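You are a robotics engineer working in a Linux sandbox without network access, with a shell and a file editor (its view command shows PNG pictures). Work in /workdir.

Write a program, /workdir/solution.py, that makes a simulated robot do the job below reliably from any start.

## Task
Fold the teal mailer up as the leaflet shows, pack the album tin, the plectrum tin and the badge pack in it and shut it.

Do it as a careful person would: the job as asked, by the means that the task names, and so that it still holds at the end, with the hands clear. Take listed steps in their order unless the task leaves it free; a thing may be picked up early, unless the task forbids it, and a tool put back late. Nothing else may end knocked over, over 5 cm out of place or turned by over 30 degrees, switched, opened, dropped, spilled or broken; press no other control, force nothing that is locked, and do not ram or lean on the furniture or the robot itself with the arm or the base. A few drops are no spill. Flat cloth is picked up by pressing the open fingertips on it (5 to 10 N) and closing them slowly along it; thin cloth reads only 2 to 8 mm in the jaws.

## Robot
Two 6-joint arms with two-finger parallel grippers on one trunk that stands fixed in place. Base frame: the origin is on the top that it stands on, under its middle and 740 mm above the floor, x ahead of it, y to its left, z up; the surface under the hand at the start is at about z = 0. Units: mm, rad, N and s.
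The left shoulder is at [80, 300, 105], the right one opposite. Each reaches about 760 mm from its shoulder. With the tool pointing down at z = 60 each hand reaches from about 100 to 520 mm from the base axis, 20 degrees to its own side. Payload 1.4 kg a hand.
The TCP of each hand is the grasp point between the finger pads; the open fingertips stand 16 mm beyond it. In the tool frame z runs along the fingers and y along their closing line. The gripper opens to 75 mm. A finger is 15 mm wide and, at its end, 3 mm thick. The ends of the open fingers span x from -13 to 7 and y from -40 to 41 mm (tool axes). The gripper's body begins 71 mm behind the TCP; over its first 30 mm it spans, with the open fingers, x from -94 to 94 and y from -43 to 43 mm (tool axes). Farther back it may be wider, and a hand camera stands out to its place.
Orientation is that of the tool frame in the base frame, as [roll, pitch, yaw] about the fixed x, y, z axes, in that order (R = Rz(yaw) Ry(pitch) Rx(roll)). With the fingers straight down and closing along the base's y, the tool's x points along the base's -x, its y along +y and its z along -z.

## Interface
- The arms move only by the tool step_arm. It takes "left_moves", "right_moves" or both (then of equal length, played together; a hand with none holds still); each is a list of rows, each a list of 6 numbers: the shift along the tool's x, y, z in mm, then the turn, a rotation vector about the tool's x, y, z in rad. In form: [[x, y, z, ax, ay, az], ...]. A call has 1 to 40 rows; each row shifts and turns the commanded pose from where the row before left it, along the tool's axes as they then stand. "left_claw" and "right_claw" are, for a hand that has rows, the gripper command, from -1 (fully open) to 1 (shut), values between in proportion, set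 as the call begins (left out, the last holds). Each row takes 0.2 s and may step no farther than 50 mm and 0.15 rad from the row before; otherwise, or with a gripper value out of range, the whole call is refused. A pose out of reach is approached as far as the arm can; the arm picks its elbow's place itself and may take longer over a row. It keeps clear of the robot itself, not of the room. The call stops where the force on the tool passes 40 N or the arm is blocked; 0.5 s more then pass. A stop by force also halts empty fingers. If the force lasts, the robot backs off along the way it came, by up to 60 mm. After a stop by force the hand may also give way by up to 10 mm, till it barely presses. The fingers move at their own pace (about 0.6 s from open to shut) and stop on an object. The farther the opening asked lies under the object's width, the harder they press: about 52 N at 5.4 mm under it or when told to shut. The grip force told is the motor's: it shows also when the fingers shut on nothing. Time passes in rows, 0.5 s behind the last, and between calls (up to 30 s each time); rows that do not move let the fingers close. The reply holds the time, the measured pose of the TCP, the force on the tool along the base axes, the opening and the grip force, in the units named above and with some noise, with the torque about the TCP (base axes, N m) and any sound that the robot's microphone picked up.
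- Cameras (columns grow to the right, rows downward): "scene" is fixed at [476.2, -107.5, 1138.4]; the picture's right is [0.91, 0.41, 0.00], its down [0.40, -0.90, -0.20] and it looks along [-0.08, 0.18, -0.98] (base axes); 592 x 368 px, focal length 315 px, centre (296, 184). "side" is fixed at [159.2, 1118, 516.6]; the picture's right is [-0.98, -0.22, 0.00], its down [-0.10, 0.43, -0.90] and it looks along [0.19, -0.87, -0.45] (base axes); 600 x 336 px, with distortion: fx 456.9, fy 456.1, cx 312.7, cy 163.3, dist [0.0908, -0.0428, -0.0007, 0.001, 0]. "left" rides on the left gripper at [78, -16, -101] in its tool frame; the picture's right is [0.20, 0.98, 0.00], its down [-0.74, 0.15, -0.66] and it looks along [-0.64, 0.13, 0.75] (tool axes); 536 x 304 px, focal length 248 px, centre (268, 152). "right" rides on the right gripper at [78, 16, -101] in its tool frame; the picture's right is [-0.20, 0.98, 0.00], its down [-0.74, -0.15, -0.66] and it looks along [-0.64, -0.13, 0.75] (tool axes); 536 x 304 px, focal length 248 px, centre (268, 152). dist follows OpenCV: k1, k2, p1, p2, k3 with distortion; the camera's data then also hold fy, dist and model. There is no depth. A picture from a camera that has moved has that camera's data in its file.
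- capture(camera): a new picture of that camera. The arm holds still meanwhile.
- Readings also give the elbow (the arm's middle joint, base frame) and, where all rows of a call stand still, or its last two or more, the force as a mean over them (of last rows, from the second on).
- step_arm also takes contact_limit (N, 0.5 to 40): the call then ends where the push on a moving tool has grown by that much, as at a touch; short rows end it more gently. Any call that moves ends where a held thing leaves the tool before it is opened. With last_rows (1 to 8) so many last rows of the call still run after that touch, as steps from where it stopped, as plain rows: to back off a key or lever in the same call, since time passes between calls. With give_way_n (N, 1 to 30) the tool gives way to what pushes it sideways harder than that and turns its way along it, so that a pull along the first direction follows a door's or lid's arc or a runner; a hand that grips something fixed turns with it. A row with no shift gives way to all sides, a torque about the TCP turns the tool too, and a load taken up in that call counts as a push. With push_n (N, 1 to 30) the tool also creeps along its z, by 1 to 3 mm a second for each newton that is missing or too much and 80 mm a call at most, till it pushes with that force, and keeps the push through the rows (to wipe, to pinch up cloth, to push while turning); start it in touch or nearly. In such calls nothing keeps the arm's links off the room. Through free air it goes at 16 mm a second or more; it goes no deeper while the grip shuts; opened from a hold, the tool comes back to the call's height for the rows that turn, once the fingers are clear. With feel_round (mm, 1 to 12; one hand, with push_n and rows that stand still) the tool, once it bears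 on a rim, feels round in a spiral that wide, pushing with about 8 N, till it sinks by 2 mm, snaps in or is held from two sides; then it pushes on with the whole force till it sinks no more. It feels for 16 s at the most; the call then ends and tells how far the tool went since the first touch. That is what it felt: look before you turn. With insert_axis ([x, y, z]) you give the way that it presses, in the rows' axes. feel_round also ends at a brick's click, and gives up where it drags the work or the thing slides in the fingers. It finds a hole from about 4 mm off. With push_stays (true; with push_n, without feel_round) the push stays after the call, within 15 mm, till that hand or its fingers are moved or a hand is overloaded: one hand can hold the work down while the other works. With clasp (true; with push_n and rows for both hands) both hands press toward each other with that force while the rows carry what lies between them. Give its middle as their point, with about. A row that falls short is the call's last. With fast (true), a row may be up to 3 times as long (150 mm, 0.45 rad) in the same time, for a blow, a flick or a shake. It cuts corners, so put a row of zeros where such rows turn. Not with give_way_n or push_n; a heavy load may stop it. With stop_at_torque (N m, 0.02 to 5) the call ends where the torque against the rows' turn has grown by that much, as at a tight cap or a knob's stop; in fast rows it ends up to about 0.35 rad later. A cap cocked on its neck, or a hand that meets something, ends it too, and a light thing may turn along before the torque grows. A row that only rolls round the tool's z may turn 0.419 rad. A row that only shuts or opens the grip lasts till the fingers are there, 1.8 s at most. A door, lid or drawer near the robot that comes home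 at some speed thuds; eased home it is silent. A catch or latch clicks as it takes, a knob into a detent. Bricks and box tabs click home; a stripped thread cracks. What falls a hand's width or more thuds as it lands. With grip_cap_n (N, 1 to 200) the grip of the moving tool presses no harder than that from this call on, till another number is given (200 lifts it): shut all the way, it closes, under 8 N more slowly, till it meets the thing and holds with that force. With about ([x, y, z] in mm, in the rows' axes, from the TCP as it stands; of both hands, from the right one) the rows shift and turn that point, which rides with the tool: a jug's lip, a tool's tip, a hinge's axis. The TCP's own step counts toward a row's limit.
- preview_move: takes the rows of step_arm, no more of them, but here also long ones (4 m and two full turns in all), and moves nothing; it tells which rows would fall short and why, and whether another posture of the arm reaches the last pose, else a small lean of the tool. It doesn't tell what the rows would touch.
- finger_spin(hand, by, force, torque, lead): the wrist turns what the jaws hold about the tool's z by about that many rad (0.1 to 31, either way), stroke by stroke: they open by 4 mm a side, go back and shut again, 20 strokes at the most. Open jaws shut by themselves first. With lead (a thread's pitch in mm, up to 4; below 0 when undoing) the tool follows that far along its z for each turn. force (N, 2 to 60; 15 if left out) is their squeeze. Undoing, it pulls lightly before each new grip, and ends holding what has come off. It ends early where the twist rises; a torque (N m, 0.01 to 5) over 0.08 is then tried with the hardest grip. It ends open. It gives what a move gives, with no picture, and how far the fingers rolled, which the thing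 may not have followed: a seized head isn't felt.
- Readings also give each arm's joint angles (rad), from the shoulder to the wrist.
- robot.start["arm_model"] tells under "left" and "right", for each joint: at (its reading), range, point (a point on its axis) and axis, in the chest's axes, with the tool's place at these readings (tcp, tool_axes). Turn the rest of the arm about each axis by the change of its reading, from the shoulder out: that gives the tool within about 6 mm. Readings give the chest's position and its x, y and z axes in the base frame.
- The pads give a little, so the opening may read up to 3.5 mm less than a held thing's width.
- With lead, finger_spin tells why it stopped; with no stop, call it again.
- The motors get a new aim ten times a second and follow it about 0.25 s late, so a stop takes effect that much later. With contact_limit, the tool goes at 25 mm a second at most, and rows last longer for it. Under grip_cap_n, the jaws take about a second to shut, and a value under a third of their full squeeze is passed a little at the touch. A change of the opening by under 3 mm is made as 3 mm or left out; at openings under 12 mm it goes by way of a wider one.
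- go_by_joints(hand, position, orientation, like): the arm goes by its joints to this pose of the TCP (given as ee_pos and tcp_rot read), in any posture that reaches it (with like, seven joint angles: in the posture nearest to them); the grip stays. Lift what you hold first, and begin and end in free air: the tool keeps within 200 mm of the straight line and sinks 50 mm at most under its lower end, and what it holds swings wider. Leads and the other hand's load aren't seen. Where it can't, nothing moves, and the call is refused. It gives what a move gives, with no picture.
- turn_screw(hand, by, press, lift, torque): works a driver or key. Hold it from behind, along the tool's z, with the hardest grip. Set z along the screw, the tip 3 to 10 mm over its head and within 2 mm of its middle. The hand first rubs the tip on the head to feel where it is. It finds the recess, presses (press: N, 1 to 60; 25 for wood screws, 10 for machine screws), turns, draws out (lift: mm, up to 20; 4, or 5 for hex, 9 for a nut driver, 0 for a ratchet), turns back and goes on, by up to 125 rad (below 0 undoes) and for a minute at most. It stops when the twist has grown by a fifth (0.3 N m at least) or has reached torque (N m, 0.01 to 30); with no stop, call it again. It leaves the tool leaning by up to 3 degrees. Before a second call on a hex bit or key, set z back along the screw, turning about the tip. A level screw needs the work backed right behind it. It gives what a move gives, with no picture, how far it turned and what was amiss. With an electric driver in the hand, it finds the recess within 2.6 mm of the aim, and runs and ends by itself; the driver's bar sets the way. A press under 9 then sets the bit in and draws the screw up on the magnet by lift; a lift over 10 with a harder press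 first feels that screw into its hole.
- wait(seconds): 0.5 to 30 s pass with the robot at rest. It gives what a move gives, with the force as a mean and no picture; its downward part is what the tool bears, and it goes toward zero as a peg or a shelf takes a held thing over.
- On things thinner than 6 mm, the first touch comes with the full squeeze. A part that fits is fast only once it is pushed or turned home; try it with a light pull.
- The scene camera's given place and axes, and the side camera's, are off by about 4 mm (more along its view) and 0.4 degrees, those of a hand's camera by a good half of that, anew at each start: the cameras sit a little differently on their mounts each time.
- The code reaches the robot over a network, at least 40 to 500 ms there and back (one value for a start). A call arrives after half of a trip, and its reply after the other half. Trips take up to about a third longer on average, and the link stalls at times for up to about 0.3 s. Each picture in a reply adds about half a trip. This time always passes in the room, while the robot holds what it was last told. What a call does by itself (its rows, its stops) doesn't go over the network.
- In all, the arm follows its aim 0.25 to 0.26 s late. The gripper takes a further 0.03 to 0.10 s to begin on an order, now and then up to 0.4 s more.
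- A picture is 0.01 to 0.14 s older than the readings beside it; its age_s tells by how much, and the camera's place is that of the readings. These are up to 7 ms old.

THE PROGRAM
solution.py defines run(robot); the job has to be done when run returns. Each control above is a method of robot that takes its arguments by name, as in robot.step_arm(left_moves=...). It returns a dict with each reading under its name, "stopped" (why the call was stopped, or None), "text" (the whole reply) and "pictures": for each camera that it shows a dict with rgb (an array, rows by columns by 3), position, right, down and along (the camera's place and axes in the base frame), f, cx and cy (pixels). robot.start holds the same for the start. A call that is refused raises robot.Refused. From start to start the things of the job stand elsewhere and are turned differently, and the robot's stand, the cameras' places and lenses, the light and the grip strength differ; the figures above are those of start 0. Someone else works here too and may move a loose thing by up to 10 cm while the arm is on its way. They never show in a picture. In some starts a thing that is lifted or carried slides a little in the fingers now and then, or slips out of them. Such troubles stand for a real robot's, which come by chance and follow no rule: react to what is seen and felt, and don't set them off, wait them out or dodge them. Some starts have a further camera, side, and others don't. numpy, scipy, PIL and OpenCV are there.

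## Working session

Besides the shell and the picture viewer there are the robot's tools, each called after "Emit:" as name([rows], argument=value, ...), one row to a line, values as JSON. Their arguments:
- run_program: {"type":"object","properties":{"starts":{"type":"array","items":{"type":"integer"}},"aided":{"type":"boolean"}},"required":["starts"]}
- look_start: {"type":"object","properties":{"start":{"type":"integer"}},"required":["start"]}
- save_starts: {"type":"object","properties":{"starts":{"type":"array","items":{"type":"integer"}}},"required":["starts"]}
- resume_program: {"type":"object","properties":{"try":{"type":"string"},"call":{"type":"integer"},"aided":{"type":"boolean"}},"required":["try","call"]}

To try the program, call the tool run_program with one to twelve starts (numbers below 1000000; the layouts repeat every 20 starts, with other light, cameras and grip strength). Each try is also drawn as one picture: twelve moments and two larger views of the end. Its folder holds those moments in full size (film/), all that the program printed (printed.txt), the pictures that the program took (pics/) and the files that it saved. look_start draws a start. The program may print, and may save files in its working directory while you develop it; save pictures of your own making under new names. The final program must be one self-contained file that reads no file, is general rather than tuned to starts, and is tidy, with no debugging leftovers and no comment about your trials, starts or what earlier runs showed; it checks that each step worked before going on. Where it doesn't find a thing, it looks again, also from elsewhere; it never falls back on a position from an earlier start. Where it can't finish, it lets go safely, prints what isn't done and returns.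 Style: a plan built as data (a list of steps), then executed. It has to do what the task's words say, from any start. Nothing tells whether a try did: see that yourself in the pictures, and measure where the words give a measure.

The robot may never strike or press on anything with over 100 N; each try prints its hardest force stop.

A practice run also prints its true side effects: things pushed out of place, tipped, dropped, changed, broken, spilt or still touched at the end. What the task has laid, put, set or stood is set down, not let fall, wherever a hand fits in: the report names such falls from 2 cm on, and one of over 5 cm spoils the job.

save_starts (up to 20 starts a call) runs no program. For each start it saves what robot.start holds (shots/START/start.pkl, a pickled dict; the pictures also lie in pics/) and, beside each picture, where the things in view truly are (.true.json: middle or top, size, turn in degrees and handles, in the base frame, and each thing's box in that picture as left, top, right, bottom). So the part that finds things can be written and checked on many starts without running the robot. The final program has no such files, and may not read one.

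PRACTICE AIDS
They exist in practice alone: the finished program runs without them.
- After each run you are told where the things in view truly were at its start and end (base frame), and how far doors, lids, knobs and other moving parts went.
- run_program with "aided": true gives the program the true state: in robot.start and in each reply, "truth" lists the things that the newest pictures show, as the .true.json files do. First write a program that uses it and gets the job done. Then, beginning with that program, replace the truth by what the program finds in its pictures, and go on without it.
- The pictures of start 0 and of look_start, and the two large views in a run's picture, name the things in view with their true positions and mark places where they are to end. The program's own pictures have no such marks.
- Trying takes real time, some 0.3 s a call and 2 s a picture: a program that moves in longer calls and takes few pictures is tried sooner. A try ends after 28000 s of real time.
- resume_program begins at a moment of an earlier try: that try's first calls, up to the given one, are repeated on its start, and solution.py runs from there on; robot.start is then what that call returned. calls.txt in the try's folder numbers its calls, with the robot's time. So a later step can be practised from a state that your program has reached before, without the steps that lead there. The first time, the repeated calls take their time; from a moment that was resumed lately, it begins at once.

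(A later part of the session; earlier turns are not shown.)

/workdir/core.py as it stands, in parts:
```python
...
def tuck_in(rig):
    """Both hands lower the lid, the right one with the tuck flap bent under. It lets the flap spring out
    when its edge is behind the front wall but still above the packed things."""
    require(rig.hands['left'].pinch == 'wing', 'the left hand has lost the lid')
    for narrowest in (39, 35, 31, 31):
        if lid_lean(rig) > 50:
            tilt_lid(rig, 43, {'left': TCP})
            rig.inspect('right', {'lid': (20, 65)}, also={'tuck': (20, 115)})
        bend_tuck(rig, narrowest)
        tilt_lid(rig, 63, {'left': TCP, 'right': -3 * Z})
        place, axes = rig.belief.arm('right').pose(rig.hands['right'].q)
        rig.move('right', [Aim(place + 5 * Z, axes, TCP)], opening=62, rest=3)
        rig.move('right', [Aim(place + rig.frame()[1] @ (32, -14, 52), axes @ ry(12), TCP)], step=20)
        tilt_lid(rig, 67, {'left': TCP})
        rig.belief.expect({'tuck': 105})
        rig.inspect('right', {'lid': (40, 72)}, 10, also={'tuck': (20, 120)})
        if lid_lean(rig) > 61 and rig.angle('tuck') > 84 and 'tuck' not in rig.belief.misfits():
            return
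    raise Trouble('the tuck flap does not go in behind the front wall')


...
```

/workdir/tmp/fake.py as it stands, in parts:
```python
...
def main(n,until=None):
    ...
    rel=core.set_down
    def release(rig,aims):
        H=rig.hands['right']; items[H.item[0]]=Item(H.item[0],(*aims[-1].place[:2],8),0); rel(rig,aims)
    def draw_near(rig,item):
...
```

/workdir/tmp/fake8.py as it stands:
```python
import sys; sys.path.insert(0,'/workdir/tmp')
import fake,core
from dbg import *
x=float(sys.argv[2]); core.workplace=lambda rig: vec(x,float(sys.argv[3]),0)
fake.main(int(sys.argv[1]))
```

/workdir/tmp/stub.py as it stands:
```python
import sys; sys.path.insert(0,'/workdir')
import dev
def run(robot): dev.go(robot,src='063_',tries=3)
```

```bash
cd /workdir && ./L 068_start207 186 204 | cut -c1-200; echo; ./L 068_start203 222 246 | cut -c1-200; echo; ./L 068_start202 226 240 | cut -c1-200; echo;  ./L 068_start203 452 466 | cut -c1-200
```

```text
187   LOOK left d[-3,-2,-0.2]
188 hold_down  l[-27,36,0] e[-2,8,-3] F[1,-1,19] 
189 approach>travel  r[-25,-146,32] e[0,1,-3] F[0,-1,2] w0.0/44 
191   LOOK right d[-3,-2,-0.2]
192 start_crease>pry  r[-24,-146,-1] e[1,1,2] F[2,0,8] 
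193 start_crease>pry  r[-24,-129,-1] e[1,5,0] F[-4,-13,6] 
194 start_crease>pry  r[-24,-129,0] e[1,6,-2] F[-2,-12,-1] 
195 start_crease>pry  r[-25,-125,1] e[0,9,-8] F[0,-11,-1]  @340,-106,0,7
196 start_crease>pry  r[-25,-124,9] e[0,9,-8] F[-3,-13,-2] F=7
197 start_crease>pry  r[-25,-131,13] e[0,-1,-11] F[-1,0,1] F=0 @340,-102,0,7 stops so far: 1, the hardest at 40 N stopped in row 2 (left hand): the force on the tool passed its limit at 40 N (the read
197 !! Trying to fold up the front wall: stopped in row 2 (left hand): the force on the tool passed its limit at 40 N (the readings are from after the stop); the commanded pose is now the measured one
198 back_out  l[-15,-2,100] e[10,-30,78] F[0,0,-2]  stops so far: 1, the hardest at 40 N
201    CALL go_by_joints left
204    CALL go_by_joints right

223   LOOK left d[6,2,0.3] F:80/78(24,24/27) B:85/86(95,101/106)
223 ## fold in the left back ear t=414 F=78 B=86 T=21 lFE=-32 lBE=-17 rFE=-31 rBE=-17 @313,-22,1,-90 15:02
224 approach>travel  l[-187,113,66] e[-2,-2,1] F[0,-5,0] w0.0/36 
226   LOOK left d[7,3,0.3]
227 sweep_finger  l[-70,77,24] e[-14,13,-1] F[-6,-2,2] NEAR:lpalm-leaf5 F=82 lBE=53 lWg=-3 @308,-35,0,-94
228 sweep_finger  l[-151,0,108] e[-1,0,-2] F[3,-6,-2] B=82 lBE=25 lWg=-1 rO=3 @301,-30,7,-89
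230   MISFIT left d[18,11,-0.7] B:85/82(10,76/114?) lBE:83/25(10,10/14?) ~B ~L ~lWg
230   MISFIT left d[14,4,-0.7] B:85/82(11,78/116?) lBE:83/25(11,11/15?) ~B ~L ~lWg
233   MISFIT left d[17,12,-0.7] B:85/82(33,77/124?) L:0/0(31,75/104?) lBE:83/25(0,0/18?) lWg:0/-1(3,3/23?) ~F ~lFE ~lBE ~lWg ~lO
233   MISFIT left d[16,-1,-0.7] B:85/82(30,80/129?) L:0/0(30,74/104?) lBE:83/25(0,0/19?) lWg:0/-1(2,2/24?) ~F ~lBE ~lWg
236   LOOK left d[8,1,0.4] F:79/81(20,20/27) B:81/82(74,140/190) L:1/0(58,117/153) lFE:-39/-32 lBE:86/25(6,6/20?) lWg:2/-1(4,19/42?) ~lWg ~lO
239   LOOK left d[7,1,0.4] lFE:-39/-32 lBE:26/25(16,16/17) lWg:2/-1(4,19/33?) lO:3/-1(33,61/63)
242   LOOK left d[7,1,0.4] lFE:-38/-32 lBE:29/25(13,13/14) lWg:1/-1(5,20/41?)
243 approach>travel  l[-186,115,65] e[-1,0,0] F[1,1,1] w0.0/36 
245   LOOK left d[7,2,0.3] lFE:-38/-32
246 sweep_finger  l[-59,56,20] e[-3,-8,-5] F[-2,-5,1] F=78 B=78 lBE=152 @315,-39,6,-91

228   LOOK left d[2,2,0.2] lBE:-18/-18(14,14/18) rBE:-19/-37(16,24/24)
230 let_go  r[-153,15,63] e[-1,-2,0] F[1,-1,-2] 
230 ## turn the box t=407 F=74 B=89 T=18 lFE=-19 lBE=-18 rFE=-19 rBE=-18 @334,-119,0,-2 15:01
231 approach>travel  r[-214,24,67] e[-1,-2,1] F[-1,0,-4] 
232 approach>travel  r[-19,-82,100] e[-2,2,-1] F[-2,0,0] w48.8/0 B=86 @351,-107,0,-11
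234   MISFIT right d[-15,-10,9.2] ~rBE
234   LOOK right d[1,2,0.5]
235 approach>travel  r[-19,-83,100] e[-1,1,-1] F[3,-1,0] w48.8/0 
237   LOOK right d[1,2,0.5]
238 pinch_front  r[-19,-70,42] e[-1,0,0] F[1,-1,3] 
239 pinch_front>grip  r[-18,-69,42] e[-1,1,0] F[1,-1,2] w2.2/58 

452 bend_tuck  r[23,-15,129] e[-2,2,4] F[0,5,7] w61.4/2 T=87
453 bend_tuck  r[23,-12,127] e[-2,1,5] F[0,3,6] w53.8/2 T=96
454 bend_tuck  r[23,-10,126] e[-2,0,6] F[0,2,7] w45.2/2 T=109
455 bend_tuck  r[23,-6,126] e[-2,0,7] F[0,3,7] w37.8/2 T=120 @320,-40,0,-85
456 tilt_lid  l[-67,12,93] e[-5,3,-5] F[-1,2,2] r[23,-19,95] e[-2,-1,3] F[-1,2,4] NEAR:rfore-chair-5 L=65 @322,-40,0,-85
457 tuck_in  r[21,-19,99] e[-4,-1,2] F[1,0,-2] w61.9/0 NEAR:rfore-chair-6 T=106
458 tuck_in  r[58,-33,143] e[-1,-1,0] F[2,1,-3] NEAR:rfore-chair-10 
459 tilt_lid  l[-63,8,93] e[-2,0,-1] F[-2,1,4]  @320,-43,1,-86
461   LOOK right d[6,3,-0.0] L:65/66(45,76/79) T:110/105(7,7/10?)
464   LOOK right d[6,3,0.0] T:109/105(10,10/13)
464 ## shut the lid t=873 F=89 B=91 L=66 T=105 lFE=90 lBE=90 lWg=172 lO=90 lW=80 lI=99 rFE=90 rBE=90 rWg=89 rO=90 rW=80 rI=100 @319,-43,1,-86 15:20
465 travel  r[43,-12,141] e[-2,-1,-1] F[1,0,1] w0.0/38 
466 shut_lid  r[45,-20,107] e[-1,5,1] F[0,4,5] L=67
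```

```bash
cd /workdir && sed -i 's/axes @ ry(12), TCP)\], step=20)/axes @ ry(19), TCP)], step=20)/' src/f_steps.py && python build.py && grep -n "def release" -A2 tmp/fake.py tmp/fake8.py | head; sed -i 's/def release(rig,aims):/def release(rig,aims,*a):/; s/0); rel(rig,aims)/0); return rel(rig,aims,*a)/' tmp/fake.py tmp/fake8.py; (python tmp/fake.py "" 14 2>&1 | tail -3; grep -n "chair\|!!\|TIGHT\|MARGIN" /tmp/dry/log.txt | cut -c1-170; python tmp/fake8.py 8 331 -48 2>&1 | tail -3; grep -n "chair\|!!\|TIGHT\|MARGIN\|leaf" /tmp/dry/log.txt | cut -c1-170); awk 'length>120' core.py | wc -l; python -m pyflakes core.py 2>&1 | head; cp tmp/stub.py solution.py; rm -rf tmp/src_069; cp -r src tmp/src_069
```

```text
tmp/fake.py:36:    def release(rig,aims):
tmp/fake.py-37-        H=rig.hands['right']; items[H.item[0]]=Item(H.item[0],(*aims[-1].place[:2],8),0); rel(rig,aims)
tmp/fake.py-38-    def draw_near(rig,item):

405 
96:136    TIGHT left {'other': -64, 'floor': 35} [317. -72.  54.]
159:225    TIGHT left {'other': 7, 'front': 28} [241.  35. 118.]
197:281    TIGHT right {'other': 6, 'front': 33} [254. -75. 119.]
227:322    TIGHT right {'other': -54, 'front': 36} [282. -20. 130.]

382 
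45:60 stroke  l[95,53,-5] e[-0,-0,0] F[0,0,0] r[95,-404,-5] e[-0,0,0] F[1,-0,0] NEAR:lpalm-leaf9 
82:114    TIGHT left {'other': -64, 'floor': 35} [306. -65.  55.]
135:190 sweep_finger  l[-56,64,25] e[-0,-0,0] F[-0,0,0] NEAR:lpalm-leaf5 
144:202    TIGHT left {'other': 7, 'front': 28} [241.  13. 118.]
155:219    MARGIN right 0.05 [2.6 1.7 1.3 0.1 0.7 0.3]
183:258    TIGHT right {'other': 6, 'chair': 33} [254. -97. 119.]
213:299    TIGHT right {'other': -54, 'front': 36} [282. -42. 130.]
260:365 tilt_lid  l[-58,16,100] e[0,-0,0] F[-0,0,0] r[25,-12,93] e[0,-0,0] F[0,1,0] NEAR:rfore-chair9 
261:366 tuck_in  r[25,-12,98] e[0,0,-0] F[0,1,0] w62.0/0 NEAR:rfore-chair8 
0
python3.13: No module named pyflakes
```

Emit:
run_program(starts=[238,220,227,221,224,225,229,230,232,235,236,239], aided=true)

```text
start 238: the program ran to its end; ended at 976 s after 518 calls; force stops 1, the hardest at 40 N; side effects: none; picture: runs/069_start238/film.png
truly, at the start (base frame, mm): teal mailer middle [296.0, 179.0, 2.0], turned 179.0 degrees; album tin middle [244.0, -201.0, 8.0], turned -85.0 degrees; teal mailer inside top [296.0, 175.0, 3.0], turned 179.0 degrees; plectrum tin middle [445.0, -129.0, 8.0], turned -108.0 degrees; badge pack middle [585.0, -63.0, 8.0], turned 80.0 degrees; teal mailer left front ear middle [419.0, 271.0, 2.0], turned to -0.0 degrees (shut 90.0, open 0.0); teal mailer front wall middle [298.0, 274.0, 2.0], turned to 0.0 degrees (shut 90.0, open 0.0); teal mailer left outer wall middle [431.0, 176.0, 2.0], turned to -0.0 degrees (shut 90.0, open 0.0); teal mailer left wall top middle [471.0, 175.0, 2.0], turned to 0.0 degrees (shut 90.0, open 0.0); teal mailer left inner wall middle [510.0, 174.0, 2.0], turned to 0.0 degrees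 (shut 90.0, open 0.0); teal mailer left back ear middle [415.0, 82.0, 2.0], turned to 0.0 degrees (shut 90.0, open 0.0); teal mailer right front ear middle [177.0, 276.0, 2.0], turned to -0.0 degrees (shut 90.0, open 0.0); teal mailer tuck flap middle [290.0, -101.0, 2.0], turned to -0.0 degrees (shut 90.0, open 0.0); teal mailer back wall middle [294.0, 83.0, 2.0], turned to -0.0 degrees (shut 90.0, open 0.0); teal mailer right outer wall middle [161.0, 182.0, 2.0], turned to -0.0 degrees (shut 90.0, open 0.0); teal mailer left lid wing middle [406.0, -13.0, 2.0], turned to 0.0 degrees (shut 90.0, open 0.0)
truly, at the end (base frame, mm): teal mailer middle [320.0, -28.0, 2.0], turned -88.0 degrees; album tin middle [328.0, -31.0, 11.0], turned -178.0 degrees; teal mailer inside top [324.0, -28.0, 3.0], turned -88.0 degrees; plectrum tin middle [330.0, -30.0, 27.0], turned -177.0 degrees; badge pack middle [318.0, -31.0, 43.0], turned 2.0 degrees; teal mailer right wall top middle [323.0, -123.0, 75.0], turned to 79.7 degrees (shut 90.0, open 0.0); teal mailer right front ear middle [290.0, -125.0, 37.0], turned to 89.5 degrees (shut 90.0, open 0.0); teal mailer right outer wall middle [323.0, -127.0, 38.0], turned to 89.7 degrees (shut 90.0, open 0.0); teal mailer right inner wall middle [323.0, -120.0, 40.0], turned to 99.6 degrees (shut 90.0, open 0.0); teal mailer right lid wing middle [324.0, -116.0, 45.0], turned to 89.2 degrees (shut 90.0, open 0.0); teal mailer right back ear middle [355.0, -122.0, 36.0], turned to 89.5 degrees (shut 90.0, open 0.0); mailer leaflet middle [629.0, 505.0, 133.0], turned -90.0 degrees; teal mailer left wall top middle [316.0, 67.0, 75.0], turned to 80.4 degrees (shut 90.0, open 0.0); teal mailer left outer wall middle [316.0,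 70.0, 38.0], turned to 89.7 degrees (shut 90.0, open 0.0); teal mailer left front ear middle [283.0, 66.0, 37.0], turned to 89.5 degrees (shut 90.0, open 0.0); teal mailer left inner wall middle [316.0, 63.0, 40.0], turned to 98.9 degrees (shut 90.0, open 0.0)
truly, parts that move: teal mailer left front ear turns from 90 (shut) to 0 (open) degrees: -0 at the start, -37.7 to 170.3 on the way, 89.5 at the end; teal mailer front wall turns from 90 (shut) to 0 (open) degrees: 0 at the start, 0 to 150.3 on the way, 89.3 at the end; teal mailer left outer wall turns from 90 (shut) to 0 (open) degrees: -0 at the start, -0.1 to 90.3 on the way, 89.7 at the end; teal mailer left wall top turns from 90 (shut) to 0 (open) degrees: 0 at the start, -0.1 to 98.2 on the way, 80.4 at the end; teal mailer left inner wall turns from 90 (shut) to 0 (open) degrees: 0 at the start, 0 to 107.9 on the way, 98.9 at the end; teal mailer left back ear turns from 90 (shut) to 0 (open) degrees: 0 at the start, -30.3 to 171.7 on the way, 89.5 at the end; teal mailer right front ear turns from 90 (shut) to 0 (open) degrees: -0 at the start, -37.7 to 172 on the way, 89.5 at the end; teal mailer tuck flap turns from 90 (shut) to 0 (open) degrees: -0 at the start, -0 to 122.6 on the way, 88.4 at the end

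518 F=89 B=91 L=91 T=88 lFE=90 lBE=90 lWg=103 lO=90 lW=80 lI=99 rFE=90 rBE=90 rWg=89 rO=90 rW=80 rI=100 @320,-28,0,-88

start 220: the program ran to its end; ended at 1000 s after 471 calls; force stops 0; side effects: none; picture: runs/069_start220/film.png
truly, at the start (base frame, mm): teal mailer middle [213.0, 84.0, 2.0], turned -88.0 degrees; album tin middle [390.0, -226.0, 8.0], turned -145.0 degrees; teal mailer inside top [217.0, 84.0, 3.0], turned -88.0 degrees; plectrum tin middle [542.0, -287.0, 8.0], turned -101.0 degrees; badge pack middle [487.0, -135.0, 8.0], turned 1.0 degrees; teal mailer left lid wing middle [398.0, 205.0, 2.0], turned to 0.0 degrees (shut 90.0, open 0.0); teal mailer left back ear middle [302.0, 209.0, 2.0], turned to 0.0 degrees (shut 90.0, open 0.0); teal mailer left inner wall middle [205.0, 298.0, 2.0], turned to 0.0 degrees (shut 90.0, open 0.0); teal mailer left wall top middle [206.0, 259.0, 2.0], turned to 0.0 degrees (shut 90.0, open 0.0); teal mailer lid middle [402.0, 91.0, 2.0], turned to -0.0 degrees (shut 90.0, open 0.0); teal mailer left outer wall middle [208.0, 219.0, 2.0], turned to -0.0 degrees (shut 90.0, open 0.0); teal mailer tuck flap middle [492.0, 94.0, 2.0], turned to -0.0 degrees (shut 90.0, open 0.0); teal mailer back wall middle [308.0, 87.0, 2.0], turned to -0.0 degrees (shut 90.0, open 0.0); teal mailer right inner wall middle [220.0, -130.0, 2.0], turned to 0.0 degrees (shut 90.0, open 0.0); teal mailer right lid wing middle [406.0, -23.0, 2.0], turned to 0.0 degrees (shut 90.0, open 0.0); teal mailer right wall top middle [219.0, -91.0, 2.0], turned to 0.0 degrees (shut 90.0, open 0.0)
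truly, at the end (base frame, mm): teal mailer middle [319.0, -31.0, 2.0], turned -88.0 degrees; teal mailer inside top [323.0, -31.0, 3.0], turned -88.0 degrees; plectrum tin middle [328.0, -33.0, 27.0], turned -179.0 degrees; badge pack middle [330.0, -32.0, 43.0], turned 3.0 degrees; teal mailer right wall top middle [323.0, -126.0, 75.0], turned to 80.1 degrees (shut 90.0, open 0.0); teal mailer right front ear middle [290.0, -128.0, 37.0], turned to 89.5 degrees (shut 90.0, open 0.0); teal mailer right outer wall middle [323.0, -130.0, 38.0], turned to 89.7 degrees (shut 90.0, open 0.0); teal mailer right inner wall middle [323.0, -123.0, 40.0], turned to 99.2 degrees (shut 90.0, open 0.0); teal mailer right lid wing middle [324.0, -119.0, 45.0], turned to 89.2 degrees (shut 90.0, open 0.0); teal mailer right back ear middle [355.0, -125.0, 36.0], turned to 89.5 degrees (shut 90.0, open 0.0); mailer leaflet middle [629.0, 505.0, 133.0], turned -90.0 degrees; teal mailer left wall top middle [315.0, 64.0, 75.0], turned to 80.9 degrees (shut 90.0, open 0.0); teal mailer left outer wall middle [315.0, 67.0, 38.0], turned to 89.7 degrees (shut 90.0, open 0.0); teal mailer left front ear middle [282.0, 62.0, 37.0], turned to 89.5 degrees (shut 90.0, open 0.0); teal mailer left inner wall middle [315.0, 60.0, 40.0], turned to 98.4 degrees (shut 90.0, open 0.0); teal mailer left back ear middle [347.0, 65.0, 36.0], turned to 89.5 degrees (shut 90.0, open 0.0)
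truly, parts that move: teal mailer left lid wing turns from 90 (shut) to 0 (open) degrees: 0 at the start, -4.7 to 172 on the way, 103.2 at the end; teal mailer left back ear turns from 90 (shut) to 0 (open) degrees: 0 at the start, -33.2 to 171.8 on the way, 89.5 at the end; teal mailer left inner wall turns from 90 (shut) to 0 (open) degrees: 0 at the start, -0.1 to 106.1 on the way, 98.4 at the end; teal mailer left wall top turns from 90 (shut) to 0 (open) degrees: 0 at the start, 0 to 98.3 on the way, 80.9 at the end; teal mailer lid turns from 90 (shut) to 0 (open) degrees: -0 at the start, -1.6 to 91.3 on the way, 91.3 at the end; teal mailer left outer wall turns from 90 (shut) to 0 (open) degrees: -0 at the start, -0.1 to 90.3 on the way, 89.7 at the end; teal mailer tuck flap turns from 90 (shut) to 0 (open) degrees: -0 at the start, -0 to 118.8 on the way, 88.4 at the end; teal mailer back wall turns from 90 (shut) to 0 (open) degrees: -0 at the start, -0 to 150.3 on the way, 91 at the end

471 F=89 B=91 L=91 T=88 lFE=90 lBE=90 lWg=103 lO=90 lW=81 lI=98 rFE=90 rBE=90 rWg=89 rO=90 rW=80 rI=99 @319,-31,0,-88

start 227: the program ran to its end; ended at 971 s after 528 calls; force stops 1, the hardest at 40 N; side effects: none; picture: runs/069_start227/film.png
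truly, at the start (base frame, mm): teal mailer middle [304.0, 211.0, 2.0], turned 156.0 degrees; album tin middle [331.0, -138.0, 8.0], turned -143.0 degrees; teal mailer inside top [302.0, 208.0, 3.0], turned 156.0 degrees; plectrum tin middle [627.0, -93.0, 8.0], turned 142.0 degrees; badge pack middle [508.0, -142.0, 8.0], turned 30.0 degrees; teal mailer front wall middle [343.0, 298.0, 2.0], turned to 0.0 degrees (shut 90.0, open 0.0); teal mailer left front ear middle [453.0, 247.0, 2.0], turned to -0.0 degrees (shut 90.0, open 0.0); teal mailer left outer wall middle [427.0, 156.0, 2.0], turned to -0.0 degrees (shut 90.0, open 0.0); teal mailer left wall top middle [463.0, 140.0, 2.0], turned to 0.0 degrees (shut 90.0, open 0.0); teal mailer right front ear middle [232.0, 347.0, 2.0], turned to -0.0 degrees (shut 90.0, open 0.0); teal mailer left inner wall middle [499.0, 124.0, 2.0], turned to 0.0 degrees (shut 90.0, open 0.0); teal mailer back wall middle [265.0, 124.0, 2.0], turned to -0.0 degrees (shut 90.0, open 0.0); teal mailer right outer wall middle [181.0, 266.0, 2.0], turned to -0.0 degrees (shut 90.0, open 0.0); teal mailer left back ear middle [376.0, 76.0, 2.0], turned to 0.0 degrees (shut 90.0, open 0.0); teal mailer right wall top middle [144.0, 283.0, 2.0], turned to 0.0 degrees (shut 90.0, open 0.0); teal mailer right back ear middle [155.0, 175.0, 2.0], turned to 0.0 degrees (shut 90.0, open 0.0)
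truly, at the end (base frame, mm): teal mailer middle [323.0, -24.0, 2.0], turned -87.0 degrees; album tin middle [330.0, -24.0, 11.0], turned -177.0 degrees; teal mailer inside top [327.0, -24.0, 3.0], turned -87.0 degrees; plectrum tin middle [332.0, -22.0, 27.0], turned -177.0 degrees; badge pack middle [332.0, -23.0, 43.0], turned 3.0 degrees; teal mailer right wall top middle [328.0, -119.0, 75.0], turned to 81.3 degrees (shut 90.0, open 0.0); teal mailer right front ear middle [295.0, -121.0, 37.0], turned to 89.5 degrees (shut 90.0, open 0.0); teal mailer right outer wall middle [328.0, -122.0, 38.0], turned to 89.7 degrees (shut 90.0, open 0.0); teal mailer right inner wall middle [328.0, -115.0, 40.0], turned to 98.0 degrees (shut 90.0, open 0.0); teal mailer right lid wing middle [329.0, -111.0, 45.0], turned to 89.2 degrees (shut 90.0, open 0.0); teal mailer right back ear middle [360.0, -117.0, 36.0], turned to 89.5 degrees (shut 90.0, open 0.0); mailer leaflet middle [629.0, 505.0, 133.0], turned -90.0 degrees; teal mailer left wall top middle [317.0, 71.0, 75.0], turned to 81.5 degrees (shut 90.0, open 0.0); teal mailer left outer wall middle [317.0, 74.0, 38.0], turned to 89.7 degrees (shut 90.0, open 0.0); teal mailer left front ear middle [284.0, 69.0, 37.0], turned to 89.5 degrees (shut 90.0, open 0.0); teal mailer left inner wall middle [317.0, 67.0, 40.0], turned to 97.9 degrees (shut 90.0, open 0.0)
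truly, parts that move: teal mailer front wall turns from 90 (shut) to 0 (open) degrees: 0 at the start, 0 to 149.6 on the way, 89.3 at the end; teal mailer left front ear turns from 90 (shut) to 0 (open) degrees: -0 at the start, -35 to 169.9 on the way, 89.5 at the end; teal mailer left outer wall turns from 90 (shut) to 0 (open) degrees: -0 at the start, -0.1 to 90.3 on the way, 89.7 at the end; teal mailer left wall top turns from 90 (shut) to 0 (open) degrees: 0 at the start, 0 to 98.2 on the way, 81.5 at the end; teal mailer right front ear turns from 90 (shut) to 0 (open) degrees: -0 at the start, -35 to 166.1 on the way, 89.5 at the end; teal mailer left inner wall turns from 90 (shut) to 0 (open) degrees: 0 at the start, 0 to 108 on the way, 97.9 at the end; teal mailer back wall turns from 90 (shut) to 0 (open) degrees: -0 at the start, -0 to 153.9 on the way, 91 at the end; teal mailer right outer wall turns from 90 (shut) to 0 (open) degrees: -0 at the start, -0 to 90.3 on the way, 89.7 at the end

528 F=89 B=91 L=91 T=88 lFE=90 lBE=90 lWg=103 lO=90 lW=82 lI=98 rFE=90 rBE=90 rWg=89 rO=90 rW=81 rI=98 @323,-24,0,-87

start 221: the program ran to its end; ended at 847 s after 459 calls; force stops 0; side effects: none; picture: runs/069_start221/film.png
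truly, at the start (base frame, mm): teal mailer middle [294.0, 111.0, 2.0], turned 75.0 degrees; album tin middle [399.0, -215.0, 8.0], turned 30.0 degrees; teal mailer inside top [290.0, 112.0, 3.0], turned 75.0 degrees; plectrum tin middle [449.0, -325.0, 8.0], turned 87.0 degrees; badge pack middle [525.0, -218.0, 8.0], turned 129.0 degrees; teal mailer right inner wall middle [348.0, 318.0, 2.0], turned to 0.0 degrees (shut 90.0, open 0.0); teal mailer right wall top middle [338.0, 280.0, 2.0], turned to 0.0 degrees (shut 90.0, open 0.0); teal mailer right outer wall middle [328.0, 241.0, 2.0], turned to -0.0 degrees (shut 90.0, open 0.0); teal mailer right front ear middle [416.0, 204.0, 2.0], turned to -0.0 degrees (shut 90.0, open 0.0); teal mailer right back ear middle [233.0, 252.0, 2.0], turned to 0.0 degrees (shut 90.0, open 0.0); teal mailer front wall middle [386.0, 87.0, 2.0], turned to 0.0 degrees (shut 90.0, open 0.0); teal mailer back wall middle [201.0, 135.0, 2.0], turned to -0.0 degrees (shut 90.0, open 0.0); teal mailer left inner wall middle [240.0, -96.0, 2.0], turned to 0.0 degrees (shut 90.0, open 0.0); teal mailer right lid wing middle [140.0, 269.0, 2.0], turned to 0.0 degrees (shut 90.0, open 0.0); teal mailer left front ear middle [354.0, -30.0, 2.0], turned to -0.0 degrees (shut 90.0, open 0.0); teal mailer left wall top middle [250.0, -58.0, 2.0], turned to 0.0 degrees (shut 90.0, open 0.0)
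truly, at the end (base frame, mm): teal mailer middle [327.0, -23.0, 2.0], turned -86.0 degrees; album tin middle [333.0, -24.0, 11.0], turned 4.0 degrees; teal mailer inside top [331.0, -23.0, 3.0], turned -86.0 degrees; plectrum tin middle [331.0, -24.0, 27.0], turned 4.0 degrees; badge pack middle [336.0, -22.0, 43.0], turned -176.0 degrees; teal mailer right wall top middle [334.0, -118.0, 75.0], turned to 80.3 degrees (shut 90.0, open 0.0); teal mailer right front ear middle [301.0, -120.0, 37.0], turned to 89.5 degrees (shut 90.0, open 0.0); teal mailer right outer wall middle [334.0, -121.0, 38.0], turned to 89.7 degrees (shut 90.0, open 0.0); teal mailer right inner wall middle [333.0, -114.0, 40.0], turned to 99.0 degrees (shut 90.0, open 0.0); teal mailer right lid wing middle [335.0, -110.0, 45.0], turned to 89.2 degrees (shut 90.0, open 0.0); teal mailer right back ear middle [365.0, -115.0, 36.0], turned to 89.5 degrees (shut 90.0, open 0.0); mailer leaflet middle [629.0, 505.0, 133.0], turned -90.0 degrees; teal mailer left wall top middle [320.0, 72.0, 75.0], turned to 81.0 degrees (shut 90.0, open 0.0); teal mailer left outer wall middle [320.0, 75.0, 38.0], turned to 89.7 degrees (shut 90.0, open 0.0); teal mailer left front ear middle [287.0, 70.0, 37.0], turned to 89.5 degrees (shut 90.0, open 0.0); teal mailer left inner wall middle [320.0, 68.0, 40.0], turned to 98.4 degrees (shut 90.0, open 0.0)
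truly, parts that move: teal mailer right inner wall turns from 90 (shut) to 0 (open) degrees: 0 at the start, 0 to 111.2 on the way, 99 at the end; teal mailer right wall top turns from 90 (shut) to 0 (open) degrees: 0 at the start, 0 to 96.1 on the way, 80.3 at the end; teal mailer right outer wall turns from 90 (shut) to 0 (open) degrees: -0 at the start, -0 to 90 on the way, 89.7 at the end; teal mailer right front ear turns from 90 (shut) to 0 (open) degrees: -0 at the start, -29.5 to 160.9 on the way, 89.5 at the end; teal mailer right back ear turns from 90 (shut) to 0 (open) degrees: 0 at the start, -41.8 to 171.4 on the way, 89.5 at the end; teal mailer front wall turns from 90 (shut) to 0 (open) degrees: 0 at the start, -0.1 to 148.1 on the way, 89.3 at the end; teal mailer back wall turns from 90 (shut) to 0 (open) degrees: -0 at the start, -0 to 152.6 on the way, 91 at the end; teal mailer left inner wall turns from 90 (shut) to 0 (open) degrees: 0 at the start, 0 to 105.6 on the way, 98.4 at the end

459 F=89 B=91 L=91 T=88 lFE=90 lBE=90 lWg=103 lO=90 lW=81 lI=98 rFE=90 rBE=90 rWg=89 rO=90 rW=80 rI=99 @327,-23,0,-86

start 224: the program ran to its end; ended at 947 s after 496 calls; force stops 1, the hardest at 40 N; side effects: none; picture: runs/069_start224/film.png
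truly, at the start (base frame, mm): teal mailer middle [173.0, 106.0, 2.0], turned -122.0 degrees; album tin middle [178.0, -232.0, 8.0], turned -84.0 degrees; teal mailer inside top [177.0, 104.0, 3.0], turned -122.0 degrees; plectrum tin middle [440.0, -322.0, 8.0], turned 26.0 degrees; badge pack middle [312.0, -217.0, 8.0], turned 167.0 degrees; teal mailer left inner wall middle [286.0, 288.0, 2.0], turned to 0.0 degrees (shut 90.0, open 0.0); teal mailer left wall top middle [265.0, 255.0, 2.0], turned to 0.0 degrees (shut 90.0, open 0.0); teal mailer left back ear middle [317.0, 160.0, 2.0], turned to 0.0 degrees (shut 90.0, open 0.0); teal mailer left outer wall middle [244.0, 221.0, 2.0], turned to -0.0 degrees (shut 90.0, open 0.0); teal mailer left lid wing middle [394.0, 104.0, 2.0], turned to 0.0 degrees (shut 90.0, open 0.0); teal mailer right lid wing middle [274.0, -91.0, 2.0], turned to 0.0 degrees (shut 90.0, open 0.0); teal mailer left front ear middle [157.0, 259.0, 2.0], turned to -0.0 degrees (shut 90.0, open 0.0); teal mailer tuck flap middle [411.0, -41.0, 2.0], turned to -0.0 degrees (shut 90.0, open 0.0); teal mailer back wall middle [255.0, 56.0, 2.0], turned to -0.0 degrees (shut 90.0, open 0.0); mailer leaflet middle [629.0, 505.0, 133.0], turned -90.0 degrees; teal mailer lid middle [334.0, 6.0, 2.0], turned to -0.0 degrees (shut 90.0, open 0.0)
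truly, at the end (base frame, mm): teal mailer middle [329.0, -28.0, 2.0], turned -86.0 degrees; album tin middle [337.0, -33.0, 11.0], turned -176.0 degrees; teal mailer inside top [333.0, -28.0, 3.0], turned -86.0 degrees; plectrum tin middle [339.0, -29.0, 27.0], turned 6.0 degrees; badge pack middle [339.0, -30.0, 43.0], turned -179.0 degrees; teal mailer right wall top middle [335.0, -123.0, 75.0], turned to 80.6 degrees (shut 90.0, open 0.0); teal mailer right front ear middle [302.0, -125.0, 37.0], turned to 89.5 degrees (shut 90.0, open 0.0); teal mailer right outer wall middle [335.0, -126.0, 38.0], turned to 89.7 degrees (shut 90.0, open 0.0); teal mailer right inner wall middle [335.0, -119.0, 40.0], turned to 98.7 degrees (shut 90.0, open 0.0); teal mailer right lid wing middle [336.0, -115.0, 45.0], turned to 89.2 degrees (shut 90.0, open 0.0); teal mailer right back ear middle [367.0, -121.0, 36.0], turned to 89.5 degrees (shut 90.0, open 0.0); mailer leaflet middle [629.0, 505.0, 133.0], turned -90.0 degrees; teal mailer left wall top middle [323.0, 67.0, 75.0], turned to 80.5 degrees (shut 90.0, open 0.0); teal mailer left outer wall middle [323.0, 70.0, 38.0], turned to 89.7 degrees (shut 90.0, open 0.0); teal mailer left front ear middle [291.0, 65.0, 37.0], turned to 89.5 degrees (shut 90.0, open 0.0); teal mailer left inner wall middle [324.0, 63.0, 40.0], turned to 98.8 degrees (shut 90.0, open 0.0)
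truly, parts that move: teal mailer left inner wall turns from 90 (shut) to 0 (open) degrees: 0 at the start, -0.1 to 105.7 on the way, 98.8 at the end; teal mailer left wall top turns from 90 (shut) to 0 (open) degrees: 0 at the start, 0 to 98.2 on the way, 80.5 at the end; teal mailer left back ear turns from 90 (shut) to 0 (open) degrees: 0 at the start, -35.4 to 171.7 on the way, 89.5 at the end; teal mailer left outer wall turns from 90 (shut) to 0 (open) degrees: -0 at the start, -0.1 to 90 on the way, 89.7 at the end; teal mailer left lid wing turns from 90 (shut) to 0 (open) degrees: 0 at the start, 0 to 172 on the way, 103.2 at the end; teal mailer right lid wing turns from 90 (shut) to 0 (open) degrees: 0 at the start, 0 to 106.8 on the way, 89.2 at the end; teal mailer left front ear turns from 90 (shut) to 0 (open) degrees: -0 at the start, -35.9 to 163.2 on the way, 89.5 at the end; teal mailer tuck flap turns from 90 (shut) to 0 (open) degrees: -0 at the start, -0 to 122.9 on the way, 88.4 at the end

496 F=89 B=91 L=91 T=88 lFE=90 lBE=90 lWg=103 lO=90 lW=80 lI=99 rFE=90 rBE=90 rWg=89 rO=90 rW=81 rI=99 @329,-28,0,-86

start 225: the program ran to its end; ended at 944 s after 484 calls; force stops 0; side effects: none; picture: runs/069_start225/film.png
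truly, at the start (base frame, mm): teal mailer middle [342.0, 38.0, 2.0], turned -79.0 degrees; album tin middle [323.0, -285.0, 8.0], turned -149.0 degrees; teal mailer inside top [346.0, 39.0, 3.0], turned -79.0 degrees; plectrum tin middle [446.0, -351.0, 8.0], turned 43.0 degrees; badge pack middle [560.0, -186.0, 8.0], turned -127.0 degrees; teal mailer left inner wall middle [300.0, 248.0, 2.0], turned to 0.0 degrees (shut 90.0, open 0.0); teal mailer left back ear middle [410.0, 176.0, 2.0], turned to 0.0 degrees (shut 90.0, open 0.0); teal mailer left wall top middle [308.0, 210.0, 2.0], turned to 0.0 degrees (shut 90.0, open 0.0); teal mailer right inner wall middle [385.0, -172.0, 2.0], turned to 0.0 degrees (shut 90.0, open 0.0); teal mailer left outer wall middle [315.0, 171.0, 2.0], turned to -0.0 degrees (shut 90.0, open 0.0); teal mailer left lid wing middle [505.0, 188.0, 2.0], turned to 0.0 degrees (shut 90.0, open 0.0); teal mailer right wall top middle [377.0, -133.0, 2.0], turned to 0.0 degrees (shut 90.0, open 0.0); teal mailer right outer wall middle [369.0, -94.0, 2.0], turned to -0.0 degrees (shut 90.0, open 0.0); teal mailer left front ear middle [226.0, 139.0, 2.0], turned to -0.0 degrees (shut 90.0, open 0.0); teal mailer right front ear middle [274.0, -99.0, 2.0], turned to -0.0 degrees (shut 90.0, open 0.0); teal mailer back wall middle [436.0, 57.0, 2.0], turned to -0.0 degrees (shut 90.0, open 0.0)
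truly, at the end (base frame, mm): teal mailer middle [321.0, -24.0, 2.0], turned -86.0 degrees; album tin middle [330.0, -31.0, 11.0], turned -177.0 degrees; teal mailer inside top [325.0, -24.0, 3.0], turned -86.0 degrees; plectrum tin middle [331.0, -28.0, 27.0], turned 4.0 degrees; teal mailer right wall top middle [327.0, -119.0, 75.0], turned to 80.5 degrees (shut 90.0, open 0.0); teal mailer right front ear middle [294.0, -121.0, 37.0], turned to 89.5 degrees (shut 90.0, open 0.0); teal mailer right outer wall middle [327.0, -122.0, 38.0], turned to 89.7 degrees (shut 90.0, open 0.0); teal mailer right inner wall middle [327.0, -115.0, 40.0], turned to 98.9 degrees (shut 90.0, open 0.0); teal mailer right lid wing middle [328.0, -111.0, 45.0], turned to 89.2 degrees (shut 90.0, open 0.0); teal mailer right back ear middle [359.0, -117.0, 36.0], turned to 89.5 degrees (shut 90.0, open 0.0); mailer leaflet middle [629.0, 505.0, 133.0], turned -90.0 degrees; teal mailer left wall top middle [315.0, 71.0, 75.0], turned to 80.0 degrees (shut 90.0, open 0.0); teal mailer left outer wall middle [315.0, 74.0, 38.0], turned to 89.7 degrees (shut 90.0, open 0.0); teal mailer left front ear middle [282.0, 69.0, 37.0], turned to 89.5 degrees (shut 90.0, open 0.0); teal mailer left inner wall middle [315.0, 67.0, 40.0], turned to 99.3 degrees (shut 90.0, open 0.0); teal mailer left back ear middle [347.0, 73.0, 36.0], turned to 89.5 degrees (shut 90.0, open 0.0)
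truly, parts that move: teal mailer left inner wall turns from 90 (shut) to 0 (open) degrees: 0 at the start, -0.1 to 108 on the way, 99.3 at the end; teal mailer left back ear turns from 90 (shut) to 0 (open) degrees: 0 at the start, -35.2 to 155 on the way, 89.5 at the end; teal mailer left wall top turns from 90 (shut) to 0 (open) degrees: 0 at the start, 0 to 98.2 on the way, 80 at the end; teal mailer right inner wall turns from 90 (shut) to 0 (open) degrees: 0 at the start, 0 to 110.6 on the way, 98.9 at the end; teal mailer left outer wall turns from 90 (shut) to 0 (open) degrees: -0 at the start, -0.1 to 90.1 on the way, 89.7 at the end; teal mailer left lid wing turns from 90 (shut) to 0 (open) degrees: 0 at the start, -5 to 172 on the way, 103.1 at the end; teal mailer right wall top turns from 90 (shut) to 0 (open) degrees: 0 at the start, 0 to 96.2 on the way, 80.5 at the end; teal mailer right outer wall turns from 90 (shut) to 0 (open) degrees: -0 at the start, -0.1 to 90.3 on the way, 89.7 at the end

484 F=89 B=91 L=91 T=88 lFE=90 lBE=90 lWg=103 lO=90 lW=80 lI=99 rFE=90 rBE=90 rWg=89 rO=90 rW=80 rI=99 @321,-24,0,-86

start 229: the program ran to its end; ended at 813 s after 469 calls; force stops 0; side effects: none; picture: runs/069_start229/film.png
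truly, at the start (base frame, mm): teal mailer middle [393.0, 31.0, 2.0], turned -4.0 degrees; album tin middle [478.0, -208.0, 8.0], turned 162.0 degrees; teal mailer inside top [393.0, 35.0, 3.0], turned -4.0 degrees; plectrum tin middle [409.0, -322.0, 8.0], turned 169.0 degrees; badge pack middle [220.0, -146.0, 8.0], turned 78.0 degrees; teal mailer tuck flap middle [410.0, 310.0, 2.0], turned to -0.0 degrees (shut 90.0, open 0.0); teal mailer lid middle [404.0, 220.0, 2.0], turned to -0.0 degrees (shut 90.0, open 0.0); teal mailer left lid wing middle [290.0, 227.0, 2.0], turned to 0.0 degrees (shut 90.0, open 0.0); teal mailer right lid wing middle [518.0, 213.0, 2.0], turned to 0.0 degrees (shut 90.0, open 0.0); teal mailer back wall middle [399.0, 127.0, 2.0], turned to -0.0 degrees (shut 90.0, open 0.0); teal mailer left back ear middle [277.0, 133.0, 2.0], turned to 0.0 degrees (shut 90.0, open 0.0); teal mailer right back ear middle [520.0, 118.0, 2.0], turned to 0.0 degrees (shut 90.0, open 0.0); teal mailer front wall middle [387.0, -64.0, 2.0], turned to 0.0 degrees (shut 90.0, open 0.0); teal mailer right front ear middle [508.0, -70.0, 2.0], turned to -0.0 degrees (shut 90.0, open 0.0); teal mailer left front ear middle [266.0, -55.0, 2.0], turned to -0.0 degrees (shut 90.0, open 0.0); mailer leaflet middle [629.0, 505.0, 133.0], turned -90.0 degrees
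truly, at the end (base frame, mm): teal mailer middle [324.0, -29.0, 2.0], turned -88.0 degrees; album tin middle [332.0, -32.0, 11.0], turned -178.0 degrees; teal mailer inside top [328.0, -29.0, 3.0], turned -88.0 degrees; plectrum tin middle [334.0, -32.0, 27.0], turned -178.0 degrees; badge pack middle [334.0, -30.0, 43.0], turned 2.0 degrees; teal mailer right wall top middle [328.0, -124.0, 75.0], turned to 80.4 degrees (shut 90.0, open 0.0); teal mailer right front ear middle [295.0, -126.0, 37.0], turned to 89.5 degrees (shut 90.0, open 0.0); teal mailer right outer wall middle [328.0, -128.0, 38.0], turned to 89.7 degrees (shut 90.0, open 0.0); teal mailer right inner wall middle [328.0, -121.0, 40.0], turned to 99.0 degrees (shut 90.0, open 0.0); teal mailer right lid wing middle [329.0, -116.0, 45.0], turned to 89.2 degrees (shut 90.0, open 0.0); teal mailer right back ear middle [360.0, -123.0, 36.0], turned to 89.5 degrees (shut 90.0, open 0.0); mailer leaflet middle [629.0, 505.0, 133.0], turned -90.0 degrees; teal mailer left wall top middle [320.0, 66.0, 75.0], turned to 80.4 degrees (shut 90.0, open 0.0); teal mailer left outer wall middle [320.0, 69.0, 38.0], turned to 89.7 degrees (shut 90.0, open 0.0); teal mailer left front ear middle [287.0, 64.0, 37.0], turned to 89.5 degrees (shut 90.0, open 0.0); teal mailer left inner wall middle [320.0, 62.0, 40.0], turned to 99.0 degrees (shut 90.0, open 0.0)
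truly, parts that move: teal mailer tuck flap turns from 90 (shut) to 0 (open) degrees: -0 at the start, -0 to 126 on the way, 88.4 at the end; teal mailer lid turns from 90 (shut) to 0 (open) degrees: -0 at the start, -1.7 to 91.3 on the way, 91.3 at the end; teal mailer left lid wing turns from 90 (shut) to 0 (open) degrees: 0 at the start, -6.5 to 172 on the way, 103.2 at the end; teal mailer right lid wing turns from 90 (shut) to 0 (open) degrees: 0 at the start, 0 to 109 on the way, 89.2 at the end; teal mailer back wall turns from 90 (shut) to 0 (open) degrees: -0 at the start, -0 to 151 on the way, 91 at the end; teal mailer left back ear turns from 90 (shut) to 0 (open) degrees: 0 at the start, -35.7 to 159.8 on the way, 89.5 at the end; teal mailer right back ear turns from 90 (shut) to 0 (open) degrees: 0 at the start, -35.7 to 171.9 on the way, 89.5 at the end; teal mailer front wall turns from 90 (shut) to 0 (open) degrees: 0 at the start, 0 to 151.5 on the way, 89.3 at the end
!177 the right hand finds no free way.
469 F=89 B=91 L=91 T=88 lFE=90 lBE=90 lWg=103 lO=90 lW=80 lI=99 rFE=90 rBE=90 rWg=89 rO=90 rW=80 rI=99 @324,-29,0,-88

start 230: the program ran to its end; ended at 921 s after 418 calls; force stops 0; side effects: none; picture: runs/069_start230/film.png
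truly, at the start (base frame, mm): teal mailer middle [328.0, 80.0, 2.0], turned 20.0 degrees; album tin middle [518.0, -331.0, 8.0], turned 165.0 degrees; teal mailer inside top [327.0, 84.0, 3.0], turned 20.0 degrees; plectrum tin middle [285.0, -162.0, 8.0], turned 111.0 degrees; badge pack middle [577.0, -73.0, 8.0], turned 48.0 degrees; teal mailer right lid wing middle [372.0, 297.0, 2.0], turned to 0.0 degrees (shut 90.0, open 0.0); teal mailer right back ear middle [411.0, 209.0, 2.0], turned to 0.0 degrees (shut 90.0, open 0.0); teal mailer lid middle [265.0, 258.0, 2.0], turned to -0.0 degrees (shut 90.0, open 0.0); teal mailer back wall middle [296.0, 170.0, 2.0], turned to -0.0 degrees (shut 90.0, open 0.0); teal mailer tuck flap middle [234.0, 343.0, 2.0], turned to -0.0 degrees (shut 90.0, open 0.0); teal mailer right outer wall middle [455.0, 125.0, 2.0], turned to -0.0 degrees (shut 90.0, open 0.0); teal mailer right wall top middle [493.0, 139.0, 2.0], turned to 0.0 degrees (shut 90.0, open 0.0); teal mailer right inner wall middle [530.0, 152.0, 2.0], turned to 0.0 degrees (shut 90.0, open 0.0); teal mailer left lid wing middle [157.0, 220.0, 2.0], turned to 0.0 degrees (shut 90.0, open 0.0); mailer leaflet middle [629.0, 455.0, 133.0], turned -90.0 degrees; teal mailer left back ear middle [182.0, 128.0, 2.0], turned to 0.0 degrees (shut 90.0, open 0.0)
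truly, at the end (base frame, mm): teal mailer middle [330.0, -22.0, 2.0], turned -88.0 degrees; album tin middle [339.0, -23.0, 11.0], turned -178.0 degrees; plectrum tin middle [340.0, -23.0, 27.0], turned 3.0 degrees; badge pack middle [337.0, -24.0, 43.0], turned 2.0 degrees; teal mailer right wall top middle [334.0, -117.0, 75.0], turned to 81.8 degrees (shut 90.0, open 0.0); teal mailer right front ear middle [301.0, -118.0, 37.0], turned to 89.5 degrees (shut 90.0, open 0.0); teal mailer right outer wall middle [334.0, -120.0, 38.0], turned to 89.7 degrees (shut 90.0, open 0.0); teal mailer right inner wall middle [334.0, -113.0, 40.0], turned to 97.6 degrees (shut 90.0, open 0.0); teal mailer right lid wing middle [335.0, -109.0, 45.0], turned to 89.2 degrees (shut 90.0, open 0.0); teal mailer right back ear middle [366.0, -115.0, 36.0], turned to 89.5 degrees (shut 90.0, open 0.0); mailer leaflet middle [629.0, 455.0, 133.0], turned -90.0 degrees; bench video light middle [296.0, 760.0, 257.0], turned 54.0 degrees; teal mailer left wall top middle [327.0, 74.0, 75.0], turned to 81.0 degrees (shut 90.0, open 0.0); teal mailer left outer wall middle [326.0, 77.0, 38.0], turned to 89.7 degrees (shut 90.0, open 0.0); teal mailer left front ear middle [294.0, 72.0, 37.0], turned to 89.5 degrees (shut 90.0, open 0.0); teal mailer left inner wall middle [327.0, 70.0, 40.0], turned to 98.4 degrees (shut 90.0, open 0.0)
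truly, parts that move: teal mailer right lid wing turns from 90 (shut) to 0 (open) degrees: 0 at the start, 0 to 107.3 on the way, 89.2 at the end; teal mailer right back ear turns from 90 (shut) to 0 (open) degrees: 0 at the start, -35.8 to 171.8 on the way, 89.5 at the end; teal mailer lid turns from 90 (shut) to 0 (open) degrees: -0 at the start, -1.7 to 91.3 on the way, 91.3 at the end; teal mailer back wall turns from 90 (shut) to 0 (open) degrees: -0 at the start, -0 to 151 on the way, 91 at the end; teal mailer tuck flap turns from 90 (shut) to 0 (open) degrees: -0 at the start, -0 to 126.4 on the way, 88.4 at the end; teal mailer right outer wall turns from 90 (shut) to 0 (open) degrees: -0 at the start, -0 to 90.3 on the way, 89.7 at the end; teal mailer right wall top turns from 90 (shut) to 0 (open) degrees: 0 at the start, 0 to 97.9 on the way, 81.8 at the end; teal mailer right inner wall turns from 90 (shut) to 0 (open) degrees: 0 at the start, 0 to 109 on the way, 97.6 at the end

418 F=89 B=91 L=91 T=88 lFE=90 lBE=90 lWg=103 lO=90 lW=81 lI=98 rFE=90 rBE=90 rWg=89 rO=90 rW=82 rI=98 @330,-22,0,-88

start 232: the program ran to its end; ended at 872 s after 473 calls; force stops 0; side effects: none; picture: runs/069_start232/film.png
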